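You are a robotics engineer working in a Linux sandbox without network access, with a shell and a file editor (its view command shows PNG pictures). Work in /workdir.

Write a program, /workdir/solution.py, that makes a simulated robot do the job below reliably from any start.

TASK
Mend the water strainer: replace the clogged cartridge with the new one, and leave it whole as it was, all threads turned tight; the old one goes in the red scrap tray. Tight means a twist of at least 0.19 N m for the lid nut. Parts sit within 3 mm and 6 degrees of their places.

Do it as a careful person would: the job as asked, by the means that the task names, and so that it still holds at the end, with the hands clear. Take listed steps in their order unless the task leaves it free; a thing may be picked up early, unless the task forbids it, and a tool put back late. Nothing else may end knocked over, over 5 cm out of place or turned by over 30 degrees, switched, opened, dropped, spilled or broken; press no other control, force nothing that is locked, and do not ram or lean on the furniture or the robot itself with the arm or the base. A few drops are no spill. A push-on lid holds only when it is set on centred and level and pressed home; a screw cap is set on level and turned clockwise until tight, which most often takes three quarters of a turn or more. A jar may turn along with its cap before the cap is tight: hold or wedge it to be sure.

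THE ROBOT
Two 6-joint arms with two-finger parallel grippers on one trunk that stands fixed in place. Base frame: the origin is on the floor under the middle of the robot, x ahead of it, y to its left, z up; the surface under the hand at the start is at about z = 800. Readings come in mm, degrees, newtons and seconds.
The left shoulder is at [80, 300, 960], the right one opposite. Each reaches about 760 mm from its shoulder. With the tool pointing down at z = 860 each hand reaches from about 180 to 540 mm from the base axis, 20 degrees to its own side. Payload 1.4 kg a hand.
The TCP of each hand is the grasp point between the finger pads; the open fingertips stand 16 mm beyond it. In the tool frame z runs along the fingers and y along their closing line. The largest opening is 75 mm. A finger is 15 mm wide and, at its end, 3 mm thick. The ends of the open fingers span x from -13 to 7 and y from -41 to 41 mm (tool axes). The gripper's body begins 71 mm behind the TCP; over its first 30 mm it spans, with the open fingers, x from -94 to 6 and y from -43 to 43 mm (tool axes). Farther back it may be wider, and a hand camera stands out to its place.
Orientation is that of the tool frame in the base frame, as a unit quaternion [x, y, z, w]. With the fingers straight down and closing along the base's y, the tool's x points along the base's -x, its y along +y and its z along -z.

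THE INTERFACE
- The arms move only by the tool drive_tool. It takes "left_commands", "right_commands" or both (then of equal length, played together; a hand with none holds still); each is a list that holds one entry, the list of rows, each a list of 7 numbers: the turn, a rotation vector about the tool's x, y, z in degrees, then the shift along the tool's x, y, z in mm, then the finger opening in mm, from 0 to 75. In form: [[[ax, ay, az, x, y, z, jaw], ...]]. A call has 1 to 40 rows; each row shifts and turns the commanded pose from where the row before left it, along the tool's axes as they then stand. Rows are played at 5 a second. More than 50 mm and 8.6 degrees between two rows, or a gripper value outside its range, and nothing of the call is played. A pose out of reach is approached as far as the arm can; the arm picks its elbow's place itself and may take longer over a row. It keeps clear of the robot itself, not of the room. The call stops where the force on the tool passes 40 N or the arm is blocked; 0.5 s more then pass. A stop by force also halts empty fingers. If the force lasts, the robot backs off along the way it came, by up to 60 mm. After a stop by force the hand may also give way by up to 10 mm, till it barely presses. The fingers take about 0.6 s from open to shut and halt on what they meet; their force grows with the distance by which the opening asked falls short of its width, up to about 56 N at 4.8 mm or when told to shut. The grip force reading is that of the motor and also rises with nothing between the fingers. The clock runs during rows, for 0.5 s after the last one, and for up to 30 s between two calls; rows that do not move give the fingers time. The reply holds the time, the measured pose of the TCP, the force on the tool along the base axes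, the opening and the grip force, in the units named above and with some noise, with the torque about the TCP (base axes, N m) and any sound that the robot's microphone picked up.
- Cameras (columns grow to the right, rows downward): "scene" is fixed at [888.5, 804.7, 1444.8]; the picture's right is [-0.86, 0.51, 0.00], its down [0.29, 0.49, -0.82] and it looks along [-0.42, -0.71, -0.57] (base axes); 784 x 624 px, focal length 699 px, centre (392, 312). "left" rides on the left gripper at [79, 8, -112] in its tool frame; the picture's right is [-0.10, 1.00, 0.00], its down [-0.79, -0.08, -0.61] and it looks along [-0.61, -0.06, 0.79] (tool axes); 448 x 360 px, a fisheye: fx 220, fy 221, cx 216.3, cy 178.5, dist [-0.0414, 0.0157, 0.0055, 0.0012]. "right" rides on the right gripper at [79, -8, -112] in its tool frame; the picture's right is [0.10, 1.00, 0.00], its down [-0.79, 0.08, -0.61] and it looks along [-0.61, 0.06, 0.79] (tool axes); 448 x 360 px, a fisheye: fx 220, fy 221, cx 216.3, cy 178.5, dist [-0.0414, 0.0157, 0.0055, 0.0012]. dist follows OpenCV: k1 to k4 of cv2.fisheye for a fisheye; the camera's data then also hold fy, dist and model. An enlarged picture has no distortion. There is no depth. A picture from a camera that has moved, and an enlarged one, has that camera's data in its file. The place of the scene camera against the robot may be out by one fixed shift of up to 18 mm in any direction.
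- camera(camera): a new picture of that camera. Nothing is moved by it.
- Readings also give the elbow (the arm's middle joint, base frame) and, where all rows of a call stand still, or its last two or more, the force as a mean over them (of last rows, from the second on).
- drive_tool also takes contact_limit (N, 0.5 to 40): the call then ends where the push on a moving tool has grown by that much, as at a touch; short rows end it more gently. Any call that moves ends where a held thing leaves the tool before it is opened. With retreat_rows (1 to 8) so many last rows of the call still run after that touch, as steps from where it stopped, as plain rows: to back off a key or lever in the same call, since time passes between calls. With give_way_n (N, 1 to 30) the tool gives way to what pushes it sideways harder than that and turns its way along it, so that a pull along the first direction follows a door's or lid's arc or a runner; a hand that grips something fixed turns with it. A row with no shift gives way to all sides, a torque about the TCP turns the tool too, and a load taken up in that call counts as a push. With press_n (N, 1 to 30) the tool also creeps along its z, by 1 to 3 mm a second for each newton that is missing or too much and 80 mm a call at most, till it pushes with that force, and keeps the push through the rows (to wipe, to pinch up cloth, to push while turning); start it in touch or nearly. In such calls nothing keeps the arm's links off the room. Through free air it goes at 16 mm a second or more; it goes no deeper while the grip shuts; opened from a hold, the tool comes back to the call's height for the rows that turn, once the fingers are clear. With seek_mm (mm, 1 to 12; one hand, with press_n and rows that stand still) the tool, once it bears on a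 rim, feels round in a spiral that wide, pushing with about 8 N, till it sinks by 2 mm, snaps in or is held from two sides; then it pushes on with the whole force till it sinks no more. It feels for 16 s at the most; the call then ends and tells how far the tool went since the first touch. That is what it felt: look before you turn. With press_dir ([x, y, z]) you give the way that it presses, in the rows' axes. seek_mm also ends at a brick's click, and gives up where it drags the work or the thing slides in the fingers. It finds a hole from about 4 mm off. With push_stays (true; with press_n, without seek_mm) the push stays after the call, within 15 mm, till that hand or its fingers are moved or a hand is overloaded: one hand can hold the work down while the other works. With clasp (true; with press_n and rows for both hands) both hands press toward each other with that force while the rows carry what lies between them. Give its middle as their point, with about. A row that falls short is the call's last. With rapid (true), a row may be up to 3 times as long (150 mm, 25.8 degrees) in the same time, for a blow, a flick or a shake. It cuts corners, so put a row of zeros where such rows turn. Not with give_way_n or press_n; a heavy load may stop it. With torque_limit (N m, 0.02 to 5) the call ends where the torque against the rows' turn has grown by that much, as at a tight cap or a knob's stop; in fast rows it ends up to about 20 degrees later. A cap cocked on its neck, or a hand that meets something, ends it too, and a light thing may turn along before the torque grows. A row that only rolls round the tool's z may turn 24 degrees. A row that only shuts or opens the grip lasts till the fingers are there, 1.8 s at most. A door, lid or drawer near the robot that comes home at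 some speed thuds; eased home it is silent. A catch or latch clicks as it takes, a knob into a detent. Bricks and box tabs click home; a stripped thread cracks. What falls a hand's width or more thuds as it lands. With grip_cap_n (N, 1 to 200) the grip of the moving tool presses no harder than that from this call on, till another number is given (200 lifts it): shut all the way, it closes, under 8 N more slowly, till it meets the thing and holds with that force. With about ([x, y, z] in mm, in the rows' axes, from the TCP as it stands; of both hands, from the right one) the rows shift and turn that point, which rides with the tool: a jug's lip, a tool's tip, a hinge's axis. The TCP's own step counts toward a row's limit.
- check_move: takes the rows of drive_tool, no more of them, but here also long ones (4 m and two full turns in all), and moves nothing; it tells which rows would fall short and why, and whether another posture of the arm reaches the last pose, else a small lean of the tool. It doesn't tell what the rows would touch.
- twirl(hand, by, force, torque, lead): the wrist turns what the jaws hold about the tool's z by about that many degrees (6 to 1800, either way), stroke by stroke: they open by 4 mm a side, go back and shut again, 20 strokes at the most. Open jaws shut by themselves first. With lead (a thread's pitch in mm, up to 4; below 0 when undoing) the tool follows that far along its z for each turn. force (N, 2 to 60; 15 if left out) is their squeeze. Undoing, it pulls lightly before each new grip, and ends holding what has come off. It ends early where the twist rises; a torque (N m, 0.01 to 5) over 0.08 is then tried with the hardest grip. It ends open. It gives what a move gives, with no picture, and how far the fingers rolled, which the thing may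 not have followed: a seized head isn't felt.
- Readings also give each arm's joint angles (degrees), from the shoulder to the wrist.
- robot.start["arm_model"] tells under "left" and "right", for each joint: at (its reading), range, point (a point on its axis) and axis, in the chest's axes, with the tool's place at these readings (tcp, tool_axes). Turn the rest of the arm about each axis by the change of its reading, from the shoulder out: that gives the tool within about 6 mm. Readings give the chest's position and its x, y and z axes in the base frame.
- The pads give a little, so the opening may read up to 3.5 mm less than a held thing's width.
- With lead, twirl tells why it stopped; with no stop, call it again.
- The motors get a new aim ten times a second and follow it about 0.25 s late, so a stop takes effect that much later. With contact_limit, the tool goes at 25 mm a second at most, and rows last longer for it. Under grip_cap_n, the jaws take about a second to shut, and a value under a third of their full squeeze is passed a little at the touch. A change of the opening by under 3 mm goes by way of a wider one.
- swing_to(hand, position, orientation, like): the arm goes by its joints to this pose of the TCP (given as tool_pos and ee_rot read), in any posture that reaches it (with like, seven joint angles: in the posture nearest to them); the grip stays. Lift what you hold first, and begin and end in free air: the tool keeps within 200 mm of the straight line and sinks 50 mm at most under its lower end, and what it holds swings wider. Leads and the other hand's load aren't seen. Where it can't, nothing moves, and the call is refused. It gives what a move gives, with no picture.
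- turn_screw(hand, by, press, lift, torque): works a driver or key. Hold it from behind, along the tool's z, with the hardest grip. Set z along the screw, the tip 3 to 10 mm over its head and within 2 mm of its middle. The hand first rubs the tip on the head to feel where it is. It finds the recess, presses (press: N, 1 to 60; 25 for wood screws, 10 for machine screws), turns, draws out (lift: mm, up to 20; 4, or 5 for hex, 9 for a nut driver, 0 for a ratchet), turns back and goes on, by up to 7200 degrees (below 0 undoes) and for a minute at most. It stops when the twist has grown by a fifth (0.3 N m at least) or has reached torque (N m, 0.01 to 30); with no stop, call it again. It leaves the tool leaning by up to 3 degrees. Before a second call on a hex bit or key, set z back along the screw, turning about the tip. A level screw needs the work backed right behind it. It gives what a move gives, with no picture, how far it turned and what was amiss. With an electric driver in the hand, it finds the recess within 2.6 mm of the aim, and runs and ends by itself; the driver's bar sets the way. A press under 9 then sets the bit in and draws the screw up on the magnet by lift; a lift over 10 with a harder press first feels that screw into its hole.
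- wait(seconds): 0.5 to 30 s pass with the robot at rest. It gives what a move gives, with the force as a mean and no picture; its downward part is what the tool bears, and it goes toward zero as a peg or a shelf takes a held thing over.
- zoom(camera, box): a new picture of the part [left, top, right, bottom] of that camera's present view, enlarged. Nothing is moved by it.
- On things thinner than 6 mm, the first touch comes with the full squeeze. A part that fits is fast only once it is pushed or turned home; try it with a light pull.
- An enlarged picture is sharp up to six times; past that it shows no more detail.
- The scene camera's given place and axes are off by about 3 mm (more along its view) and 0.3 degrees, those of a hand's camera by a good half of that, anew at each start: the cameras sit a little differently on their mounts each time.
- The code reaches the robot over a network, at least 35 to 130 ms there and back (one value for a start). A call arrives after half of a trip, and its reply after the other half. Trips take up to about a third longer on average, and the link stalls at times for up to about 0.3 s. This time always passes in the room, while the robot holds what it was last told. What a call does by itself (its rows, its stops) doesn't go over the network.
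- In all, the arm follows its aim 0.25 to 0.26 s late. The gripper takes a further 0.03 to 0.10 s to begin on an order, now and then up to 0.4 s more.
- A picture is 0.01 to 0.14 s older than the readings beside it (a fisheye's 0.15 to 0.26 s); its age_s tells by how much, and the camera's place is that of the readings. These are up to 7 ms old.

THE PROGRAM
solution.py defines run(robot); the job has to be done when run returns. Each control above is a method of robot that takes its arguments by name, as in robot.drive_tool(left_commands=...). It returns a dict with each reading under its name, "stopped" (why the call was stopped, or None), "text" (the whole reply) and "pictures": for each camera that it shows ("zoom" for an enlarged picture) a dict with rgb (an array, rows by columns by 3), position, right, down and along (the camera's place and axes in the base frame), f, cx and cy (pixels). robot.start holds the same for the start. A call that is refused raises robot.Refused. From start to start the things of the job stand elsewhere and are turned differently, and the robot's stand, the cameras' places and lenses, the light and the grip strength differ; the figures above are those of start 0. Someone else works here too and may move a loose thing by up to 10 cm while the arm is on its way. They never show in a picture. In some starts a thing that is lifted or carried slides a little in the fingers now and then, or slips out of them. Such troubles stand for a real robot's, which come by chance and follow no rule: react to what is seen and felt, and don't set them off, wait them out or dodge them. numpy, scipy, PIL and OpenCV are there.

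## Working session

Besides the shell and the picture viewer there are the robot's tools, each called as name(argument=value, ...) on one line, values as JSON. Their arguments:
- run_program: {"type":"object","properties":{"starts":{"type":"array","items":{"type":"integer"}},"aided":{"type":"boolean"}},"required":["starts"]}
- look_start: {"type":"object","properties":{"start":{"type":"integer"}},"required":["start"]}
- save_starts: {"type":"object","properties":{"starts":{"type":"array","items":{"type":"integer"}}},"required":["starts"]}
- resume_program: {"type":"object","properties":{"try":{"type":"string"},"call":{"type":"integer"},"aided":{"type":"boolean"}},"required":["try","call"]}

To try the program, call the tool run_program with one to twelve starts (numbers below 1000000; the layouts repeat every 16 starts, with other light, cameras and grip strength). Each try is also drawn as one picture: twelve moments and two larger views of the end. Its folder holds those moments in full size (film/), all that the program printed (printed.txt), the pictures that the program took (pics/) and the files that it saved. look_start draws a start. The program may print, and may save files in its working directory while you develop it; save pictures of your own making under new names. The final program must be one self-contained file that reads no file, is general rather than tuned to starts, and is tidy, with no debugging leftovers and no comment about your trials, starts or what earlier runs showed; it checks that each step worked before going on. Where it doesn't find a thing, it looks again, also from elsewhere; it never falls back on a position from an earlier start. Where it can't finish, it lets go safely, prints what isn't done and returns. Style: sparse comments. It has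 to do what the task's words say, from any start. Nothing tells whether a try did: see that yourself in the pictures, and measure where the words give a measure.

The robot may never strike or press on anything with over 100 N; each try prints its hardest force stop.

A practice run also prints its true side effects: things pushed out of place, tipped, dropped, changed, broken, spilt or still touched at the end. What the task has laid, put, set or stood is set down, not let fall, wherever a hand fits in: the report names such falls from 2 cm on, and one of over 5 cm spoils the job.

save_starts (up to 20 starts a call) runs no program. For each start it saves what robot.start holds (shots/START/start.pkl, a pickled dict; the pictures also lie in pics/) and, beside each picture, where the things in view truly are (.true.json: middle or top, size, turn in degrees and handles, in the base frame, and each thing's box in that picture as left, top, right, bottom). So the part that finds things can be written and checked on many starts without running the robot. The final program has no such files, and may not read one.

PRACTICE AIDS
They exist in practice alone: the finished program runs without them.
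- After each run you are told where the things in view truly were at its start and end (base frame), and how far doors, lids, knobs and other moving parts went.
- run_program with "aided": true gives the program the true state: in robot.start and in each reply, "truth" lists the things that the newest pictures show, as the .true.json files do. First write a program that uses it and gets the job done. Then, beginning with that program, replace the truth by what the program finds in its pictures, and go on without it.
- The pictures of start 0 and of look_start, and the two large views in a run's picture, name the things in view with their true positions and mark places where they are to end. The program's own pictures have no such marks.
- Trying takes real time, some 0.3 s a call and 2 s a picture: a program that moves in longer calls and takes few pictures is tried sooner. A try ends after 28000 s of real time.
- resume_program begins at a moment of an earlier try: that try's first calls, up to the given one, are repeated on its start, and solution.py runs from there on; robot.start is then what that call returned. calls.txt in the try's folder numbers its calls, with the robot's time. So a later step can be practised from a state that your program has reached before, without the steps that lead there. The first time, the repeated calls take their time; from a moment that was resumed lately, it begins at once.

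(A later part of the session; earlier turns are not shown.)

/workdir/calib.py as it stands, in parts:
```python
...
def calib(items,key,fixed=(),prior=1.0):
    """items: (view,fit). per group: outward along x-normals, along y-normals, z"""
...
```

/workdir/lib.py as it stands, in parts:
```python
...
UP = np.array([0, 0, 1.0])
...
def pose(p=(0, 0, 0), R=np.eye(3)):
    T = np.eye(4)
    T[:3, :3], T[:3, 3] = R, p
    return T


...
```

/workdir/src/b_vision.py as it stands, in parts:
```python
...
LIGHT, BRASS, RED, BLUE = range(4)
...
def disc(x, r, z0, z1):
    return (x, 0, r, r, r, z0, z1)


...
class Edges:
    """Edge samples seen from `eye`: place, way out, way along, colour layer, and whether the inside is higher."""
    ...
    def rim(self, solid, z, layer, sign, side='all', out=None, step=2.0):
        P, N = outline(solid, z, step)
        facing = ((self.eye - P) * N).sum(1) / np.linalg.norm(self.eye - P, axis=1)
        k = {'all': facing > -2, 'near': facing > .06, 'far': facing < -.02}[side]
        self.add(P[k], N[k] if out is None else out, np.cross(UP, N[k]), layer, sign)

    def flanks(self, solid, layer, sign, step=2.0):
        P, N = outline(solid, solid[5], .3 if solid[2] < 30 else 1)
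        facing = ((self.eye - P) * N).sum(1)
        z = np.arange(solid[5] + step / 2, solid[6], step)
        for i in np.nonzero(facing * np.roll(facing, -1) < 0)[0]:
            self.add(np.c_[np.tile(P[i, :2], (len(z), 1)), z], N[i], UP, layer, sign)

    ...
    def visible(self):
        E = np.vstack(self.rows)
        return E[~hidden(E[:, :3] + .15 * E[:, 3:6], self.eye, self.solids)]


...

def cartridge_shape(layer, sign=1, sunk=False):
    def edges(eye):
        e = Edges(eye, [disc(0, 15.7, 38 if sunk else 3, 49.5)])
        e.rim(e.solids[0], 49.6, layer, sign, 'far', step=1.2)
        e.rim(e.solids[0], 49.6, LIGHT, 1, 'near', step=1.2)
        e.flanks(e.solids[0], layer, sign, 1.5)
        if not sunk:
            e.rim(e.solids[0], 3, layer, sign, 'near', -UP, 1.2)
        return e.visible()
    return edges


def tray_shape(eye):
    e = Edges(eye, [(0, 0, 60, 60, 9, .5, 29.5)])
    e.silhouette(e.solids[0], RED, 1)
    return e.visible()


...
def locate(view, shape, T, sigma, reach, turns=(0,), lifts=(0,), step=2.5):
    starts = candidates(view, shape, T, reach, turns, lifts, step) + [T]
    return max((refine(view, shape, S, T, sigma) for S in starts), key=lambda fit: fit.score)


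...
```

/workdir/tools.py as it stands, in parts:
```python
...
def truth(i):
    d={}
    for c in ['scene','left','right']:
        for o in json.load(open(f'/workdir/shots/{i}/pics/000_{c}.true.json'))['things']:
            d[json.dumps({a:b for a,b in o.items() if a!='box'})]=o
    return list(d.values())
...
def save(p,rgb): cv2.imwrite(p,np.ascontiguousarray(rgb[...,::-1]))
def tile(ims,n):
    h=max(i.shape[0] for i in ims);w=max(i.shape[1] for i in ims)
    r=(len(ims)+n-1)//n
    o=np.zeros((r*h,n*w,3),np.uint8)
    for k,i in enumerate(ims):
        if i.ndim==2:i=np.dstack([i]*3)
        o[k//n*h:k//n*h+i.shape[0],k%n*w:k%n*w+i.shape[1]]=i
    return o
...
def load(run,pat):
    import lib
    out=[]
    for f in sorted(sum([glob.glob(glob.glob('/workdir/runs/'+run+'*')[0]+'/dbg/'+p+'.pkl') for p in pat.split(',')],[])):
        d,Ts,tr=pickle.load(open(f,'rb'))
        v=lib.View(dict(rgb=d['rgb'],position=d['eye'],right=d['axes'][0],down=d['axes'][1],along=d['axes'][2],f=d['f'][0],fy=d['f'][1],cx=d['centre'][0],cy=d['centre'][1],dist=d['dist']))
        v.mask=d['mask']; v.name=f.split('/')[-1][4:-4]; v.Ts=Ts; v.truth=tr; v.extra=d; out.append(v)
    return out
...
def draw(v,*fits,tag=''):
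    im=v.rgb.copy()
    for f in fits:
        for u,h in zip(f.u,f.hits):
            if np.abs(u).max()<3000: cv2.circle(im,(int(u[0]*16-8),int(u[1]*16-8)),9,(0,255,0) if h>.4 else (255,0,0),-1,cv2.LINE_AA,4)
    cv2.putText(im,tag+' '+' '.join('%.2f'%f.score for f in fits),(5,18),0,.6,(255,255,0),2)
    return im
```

View /workdir/v/a.png

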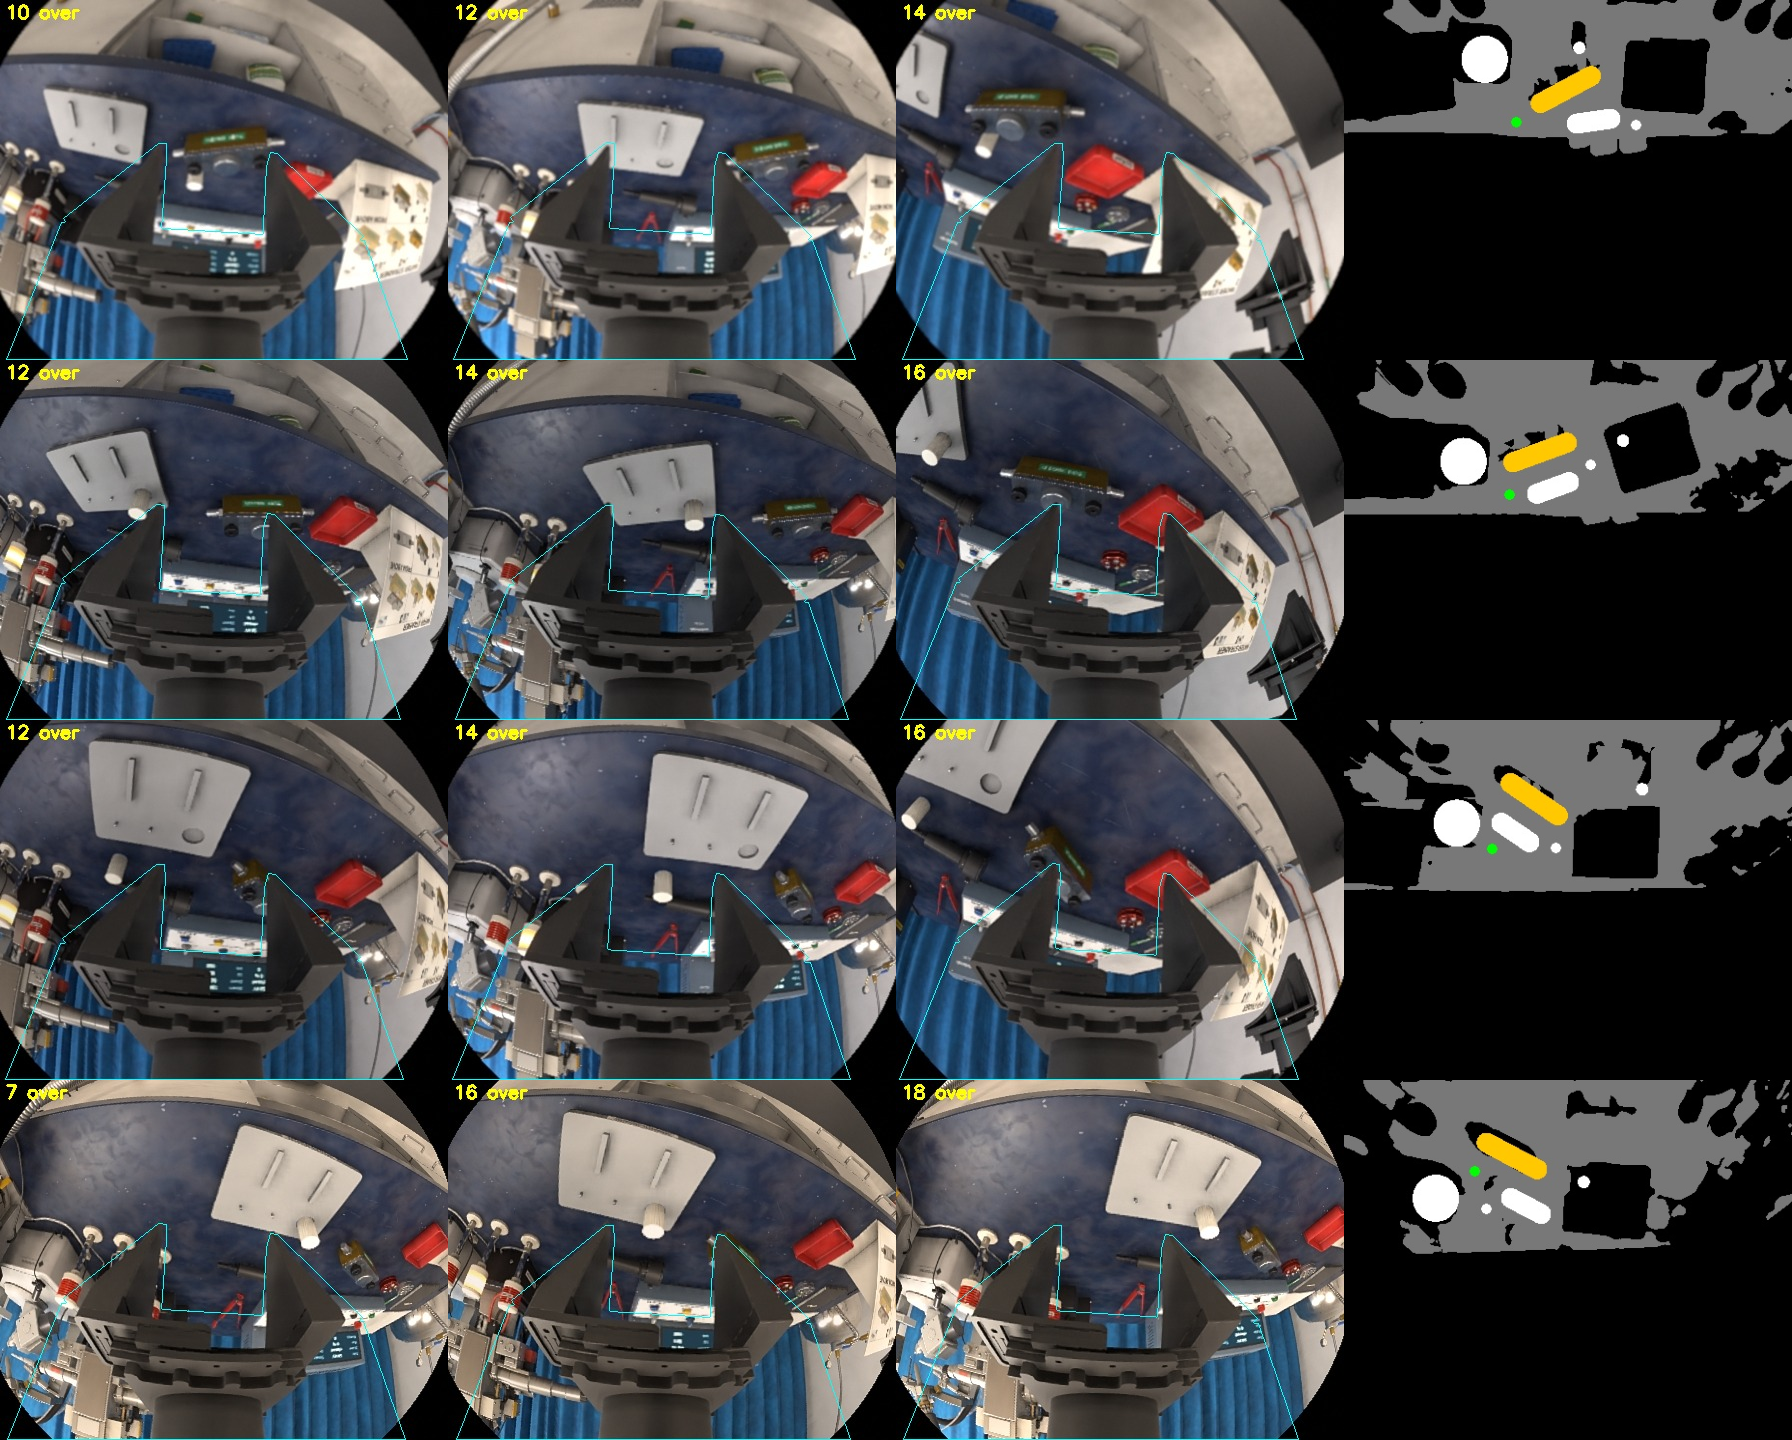

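```bash
cd /workdir && python3 - <<'E'
import glob,cv2
from tools import *
ims=[]
for s,pats in ((1,['*_18_ex','*_24_ex']),(7,['*_20_ex','*_26_ex']),(13,['*_24_ex','*_30_ex']),(12,['*_26_ex','*seek','*_7_s','*_9_s']),(13,['*_8_seek','*_10_s','*_11_s','*_13_s'])):
    for p in pats:
        ims+=[cv2.resize(cv2.imread(x)[...,::-1],(400,400),interpolation=cv2.INTER_AREA) for x in sorted(glob.glob('runs/012_start%d/dbg/%s.jpg'%(s,p)))[:1]]
save('v/a.png',tile(ims,5))
E
head -12 runs/012_start12/calls.txt | cut -c1-220; cat /tmp/mock_all.txt | tail -4 | cut -c1-60
```

```text
1 1.6 s drive_tool
2 3.7 s drive_tool
3 6.6 s drive_tool
4 6.7 s camera
5 6.8 s zoom
6 13.3 s drive_tool
7 13.4 s zoom
8 15.9 s drive_tool
9 16.0 s zoom
10 16.8 s camera
11 19.7 s drive_tool
12 19.8 s camera
KeyError: 'scrap tray'
5 t 701 calls 438 leaflet 99 {-1: [np.float64(-1.0), np.floa
9 t 737 calls 471 leaflet 15 {-1: [np.float64(-1.0), np.floa
10 t 671 calls 408 leaflet 99 {-1: [np.float64(-1.0), np.flo
```

View /workdir/v/a.png

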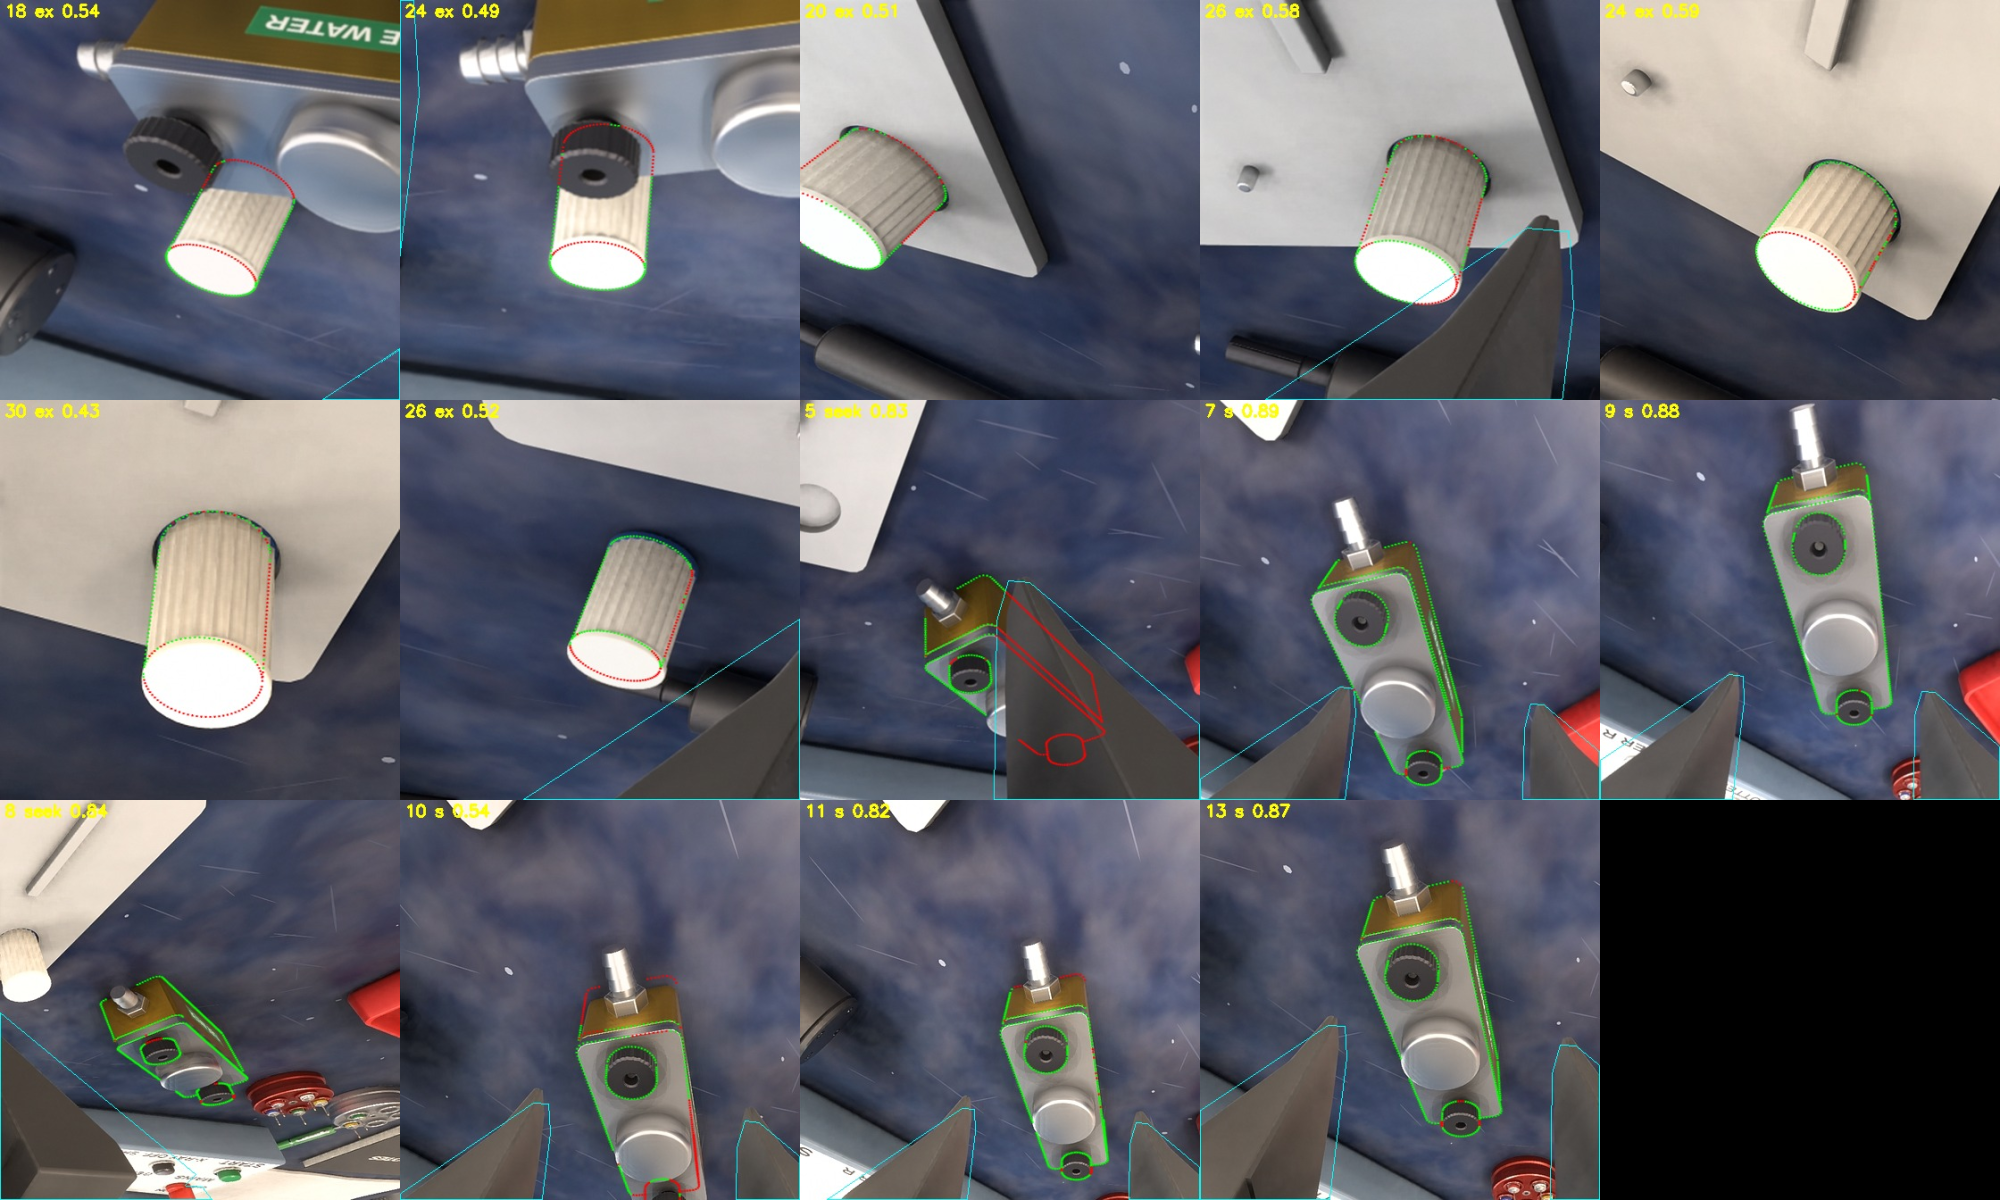

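```bash
cd /workdir && grep -E "choose|TROUBLE|=====" /tmp/mock/12/out.txt | cut -c1-200; tail -3 /tmp/mock/12/out.txt | cut -c1-200; cat /tmp/mock_all.txt | tail -4 | cut -c1-60; cat calib.py | head -40; python3 - <<'E'
import glob,cv2
from tools import *
ims=[]
for s,p in ((2,'*ex'),(5,'*ex'),(9,'*ex')):
    f=sorted(glob.glob('runs/012_start%d/dbg/%s.pkl'%(s,p)))
    for x in f:
        d,Ts,tr=pickle.load(open(x,'rb'))
        if np.linalg.norm(Ts[0][:2,3]-tr['new cartridge']['centre'][:2])<20: ims.append(d['rgb']); break
save('v/a.png',tile(ims,3))
E
```

```text
[2|3] ===== find the parts
[24|21] choose left 15 15.3
[24|21] ===== take off the first nut
[24|21] choose right 10 18.9
[94|157] ===== take off the second nut
[94|157] choose left 10 8.4
[105|173] TROUBLE a pose is out of reach route:575 < swivel:623 < roll:1175 < wind_back:1178 < straddle:1186 < unscrew:1225 < take_off_nut:1215 < <lambda>:814
[108|174] choose left 10 4.9
[110|175] TROUBLE a pose is out of reach route:575 < swivel:623 < roll:1175 < wind_back:1178 < straddle:1186 < unscrew:1225 < take_off_nut:1215 < <lambda>:814
[113|176] choose left 10 5.1
[115|178] TROUBLE a pose is out of reach route:575 < swivel:623 < roll:1175 < wind_back:1178 < straddle:1186 < unscrew:1225 < take_off_nut:1215 < <lambda>:814
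[115|178]    sight 0.94 [ 1.5  3.6 -0.8  0.2 -0.   0.3] [-1.6 -0.8  1.2] [ 462.8    5.9 -125. ]
[115|178] TROUBLE a pose is out of reach route:575 < swivel:623 < roll:1175 < wind_back:1178 < straddle:1186 < unscrew:1225 < take_off_nut:1215 < <lambda>:814
[116|182] end 
5 t 701 calls 438 leaflet 99 {-1: [np.float64(-1.0), np.floa
9 t 737 calls 471 leaflet 15 {-1: [np.float64(-1.0), np.floa
10 t 671 calls 408 leaflet 99 {-1: [np.float64(-1.0), np.flo
11 t 720 calls 454 leaflet 99 {-1: [np.float64(-1.0), np.flo
from lib import *
from tools import *
np.set_printoptions(linewidth=200,suppress=True,precision=2)
def calib(items,key,fixed=(),prior=1.0):
    """items: (view,fit). per group: outward along x-normals, along y-normals, z"""
    keys=sorted({key(e) for v,f in items for e in f.E}); n=len(keys)*3
    A=np.eye(n)/prior**2; b=np.zeros(n); cnt=np.zeros(len(keys)); hit=np.zeros(len(keys))
    for v,f in items:
        g=np.array([keys.index(key(e)) for e in f.E]); N=np.cross(f.E[:,6:9],UP); N=np.where(np.abs(f.E[:,8:9])>.5,f.E[:,3:6],N)
        Jd=np.zeros((len(g),n))
        for k,m in enumerate([N*[1,0,0],N*[0,1,0],np.tile(UP,(len(g),1))]):
            Jd[np.arange(len(g)),g*3+k]=((v.project(f.P+.1*m@f.T[:3,:3].T)-v.project(f.P))*f.n).sum(1)*10
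        w=f.weight*4; r=f.res*f.px
        Hp=inv(f.J.T@(f.J*w[:,None])+np.eye(6)*.01); C=Jd.T@(f.J*w[:,None])
        A+=Jd.T@(Jd*w[:,None])-C@Hp@C.T; b+=Jd.T@(w*r)-C@Hp@(f.J.T@(w*r))
        np.add.at(cnt,g,v.shows(f.u)); np.add.at(hit,g,f.hits)
    for k,j in fixed: A[keys.index(k)*3+j,keys.index(k)*3+j]+=1e6
    x=np.linalg.solve(A,b); s=np.sqrt(np.diag(inv(A)))
    for i,k in enumerate(keys): print(k,int(cnt[i]),'hit %.2f'%(hit[i]/max(cnt[i],1)),x[3*i:3*i+3],'+-',s[3*i:3*i+3])
if __name__=='__main__':
    V=load('011_start9','*_s')+load('011_start0','*_s')[:6]+load('010_start0','*_s')+load('010_start14','*_s')+load('010_start9','*_s')
    it=[(v,refine(v,strainer_shape(),v.Ts[0],v.Ts[0],(15,15,15,5,5,5),widths=(1,.7,.5,.5,.4))) for v in V]
    it=[i for i in it if i[1].score>.7]
    key=lambda e:('flank' if abs(e[8])>.5 else 'z%.1f'%e[2],int(e[9]),int(e[10]))
    calib(it,key,[(('z0.0',1,1),2),(('z50.0',0,1),0)])
```

View /workdir/v/a.png

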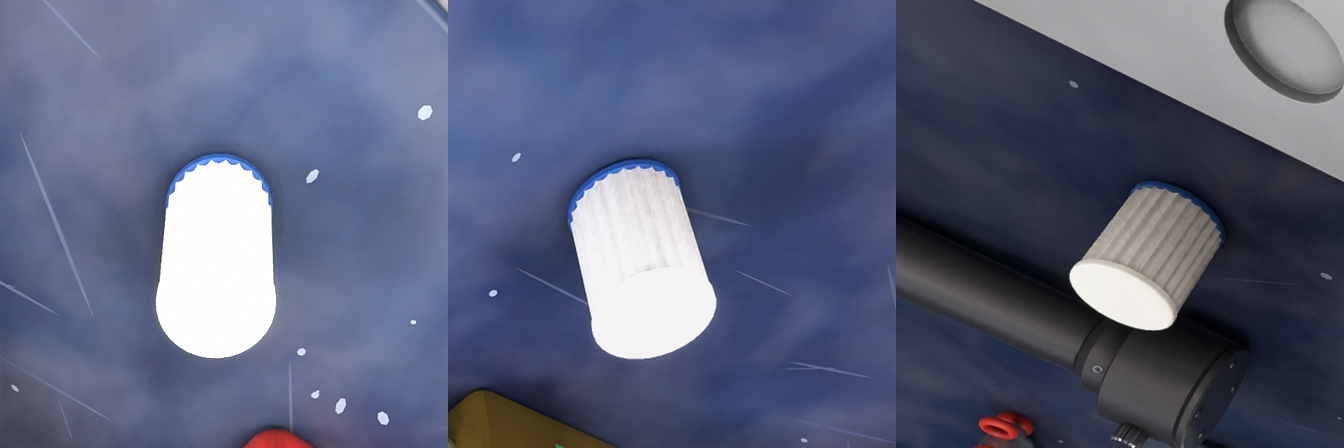

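```bash
cd /workdir && python3 - <<'E'
s=open('src/b_vision.py').read()
old=s[s.index('def cartridge_shape'):s.index('def tray_shape')]
new='''def cartridge_shape(eye):
    cap, pleats = disc(0, 15.9, 47, 49.7), disc(0, 15.2, 3, 47)
    e = Edges(eye, [cap, pleats])
    e.rim(cap, cap[6], LIGHT, 1, 'far', step=1.2)
    e.flanks(pleats, LIGHT, 0, 1.5)
    e.rim(disc(0, 15.2, 3, 47), 3, LIGHT, 1, 'near', -UP, 1.2)
    return e.visible()


'''
open('src/b_vision.py','w').write(s.replace(old,new))
E
cat src/a_geom.py src/b_vision.py src/c_arm.py > lib.py; cat > t15.py <<'E'
from calib import *
it=[];fs=[];ims=[]
for s in (1,2,4,5,7,9,11,12,13,15):
    sc=[]
    for v in load('012_start%d/'%s if 0 else '012_start%d'%s if s!=1 else '012_start[1]','*ex') if s!=1 else []:
        T=v.Ts[0]
        if v.f[0]<500: continue
        T0=pose([*T[:2,3],802]); f=locate(v,cartridge_shape,T0,(14,14,3,1.5,1.5,.1),14,step=2)
        if np.linalg.norm(T[:2,3]-v.truth['new cartridge']['centre'][:2])<25:
            sc.append(f.score); ims.append(cv2.resize(draw(v,f),(224,224),interpolation=cv2.INTER_AREA))
            if f.score>.7 and s not in(7,13): it.append((v,f))
        else: fs.append(f.score)
    print(s,np.array(sc))
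print(np.sort(fs)[-10:],len(fs))
key=lambda e:('flank' if abs(e[8])>.5 else 'z%.1f'%e[2],int(e[9]),int(e[10]))
calib(it,key,[(('z49.7',0,1),0),(('z49.7',0,1),1),(('z49.7',0,1),2)])
save('v/a.png',tile(ims,8))
E
python3 t15.py
```

```text
1 []
2 [0.78]
4 [0.84]
5 [0.89]
7 [0.58 0.6  0.62 0.6  0.71]
9 [0.74]
11 [0.95]
12 [0.47 0.58]
13 [0.58 0.46 0.46 0.58 0.56 0.69 0.57 0.53 0.71]
15 [0.94]
[0.29 0.3  0.31 0.32 0.34 0.34 0.36 0.36 0.36 0.49] 70
('flank', 0, 0) 322 hit 0.83 [ 0.25  0.12 -0.  ] +- [0.39 0.13 1.  ]
('z3.0', 0, 1) 204 hit 0.76 [ 0.02  0.2  -0.4 ] +- [0.3  0.2  0.44]
('z49.7', 0, 1) 248 hit 0.97 [-0. -0.  0.] +- [0. 0. 0.]
```

View /workdir/v/a.png

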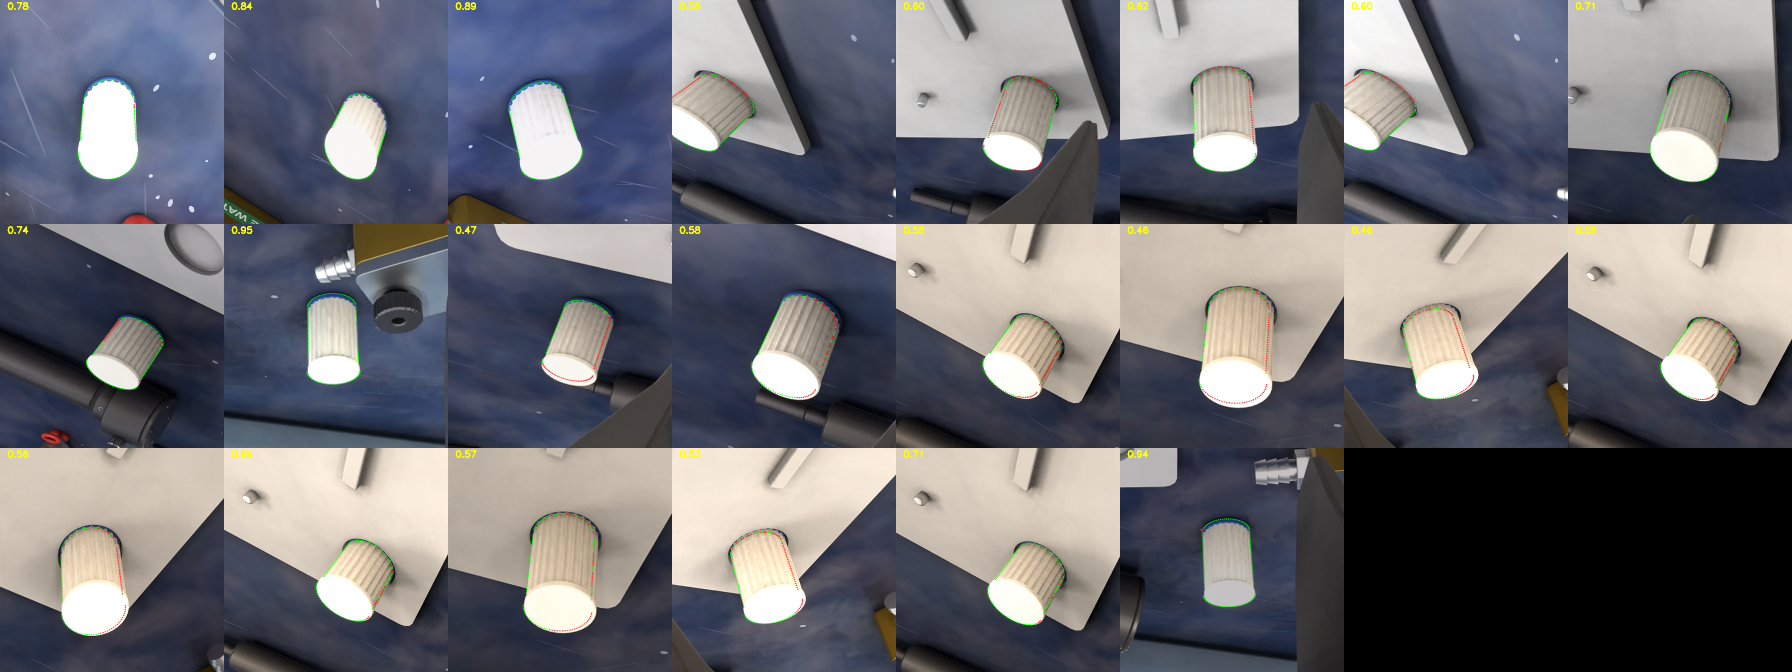

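```bash
cd /workdir && python3 - <<'E'
s=open('src/b_vision.py').read()
old=s[s.index('def cartridge_shape'):s.index('def tray_shape')]
new='''def cartridge_shape(eye):
    ring, pleats, cap = disc(0, 15.9, .3, 3), disc(0, 15.3, 3, 47), disc(0, 15.9, 47, 49.7)
    e = Edges(eye, [pleats, cap])
    e.rim(cap, cap[6], LIGHT, 1, 'far', step=.8)
    e.flanks(pleats, LIGHT, 0, 1.5)
    e.rim(pleats, 3.4, BLUE, -1, 'near', -UP, 1.5)
    e.rim(ring, ring[5], BLUE, 1, 'near', -UP, 1.5)
    return e.visible()


'''
open('src/b_vision.py','w').write(s.replace(old,new))
s=open('t15.py').read()
s=s.replace("(14,14,3,1.5,1.5,.1),14,step=2)","(14,14,6,1.5,1.5,.1),14,lifts=(-10,0,10),step=2)").replace("sc.append(f.score);","sc+=[f.score,f.T[2,3]];")
open('t15.py','w').write(s)
E
cat src/a_geom.py src/b_vision.py src/c_arm.py > lib.py; python3 t15.py; cut -c1-60 /tmp/mock_all.txt | tail -8
```

```text
1 []
2 [  0.89 803.79]
4 [  0.93 803.65]
5 [  0.89 801.23]
7 [  0.57 801.87   0.59 804.36   0.64 805.84   0.57 801.28   0.72 805.29]
9 [  0.87 802.45]
11 [  0.89 794.41]
12 [  0.86 816.46   0.86 812.75]
13 [  0.68 809.14   0.61 812.14   0.53 811.02   0.69 808.99   0.78 811.77   0.67 807.34   0.72 811.41   0.64 811.07   0.68 806.93]
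15 [  0.89 795.99]
[0.28 0.29 0.29 0.3  0.3  0.32 0.36 0.37 0.42 0.44] 70
('flank', 0, 0) 436 hit 0.80 [ 0.22  0.21 -0.  ] +- [0.34 0.1  1.  ]
('z0.3', 3, 1) 230 hit 0.88 [-0.11  0.    0.36] +- [0.23 0.15 0.33]
('z3.4', 3, -1) 231 hit 0.84 [-0.12 -0.01  0.4 ] +- [0.23 0.14 0.33]
('z49.7', 0, 1) 509 hit 0.98 [ 0.  0. -0.] +- [0. 0. 0.]
    def P(n,z): o=tr[n]; return pose([*o['centre'][:2],z],ya
                  ~~^^^
KeyError: 'scrap tray'
5 t 701 calls 438 leaflet 99 {-1: [np.float64(-1.0), np.floa
9 t 737 calls 471 leaflet 15 {-1: [np.float64(-1.0), np.floa
10 t 671 calls 408 leaflet 99 {-1: [np.float64(-1.0), np.flo
11 t 720 calls 454 leaflet 99 {-1: [np.float64(-1.0), np.flo
13 t 718 calls 458 leaflet 99 {-1: [np.float64(-1.0), np.flo
```

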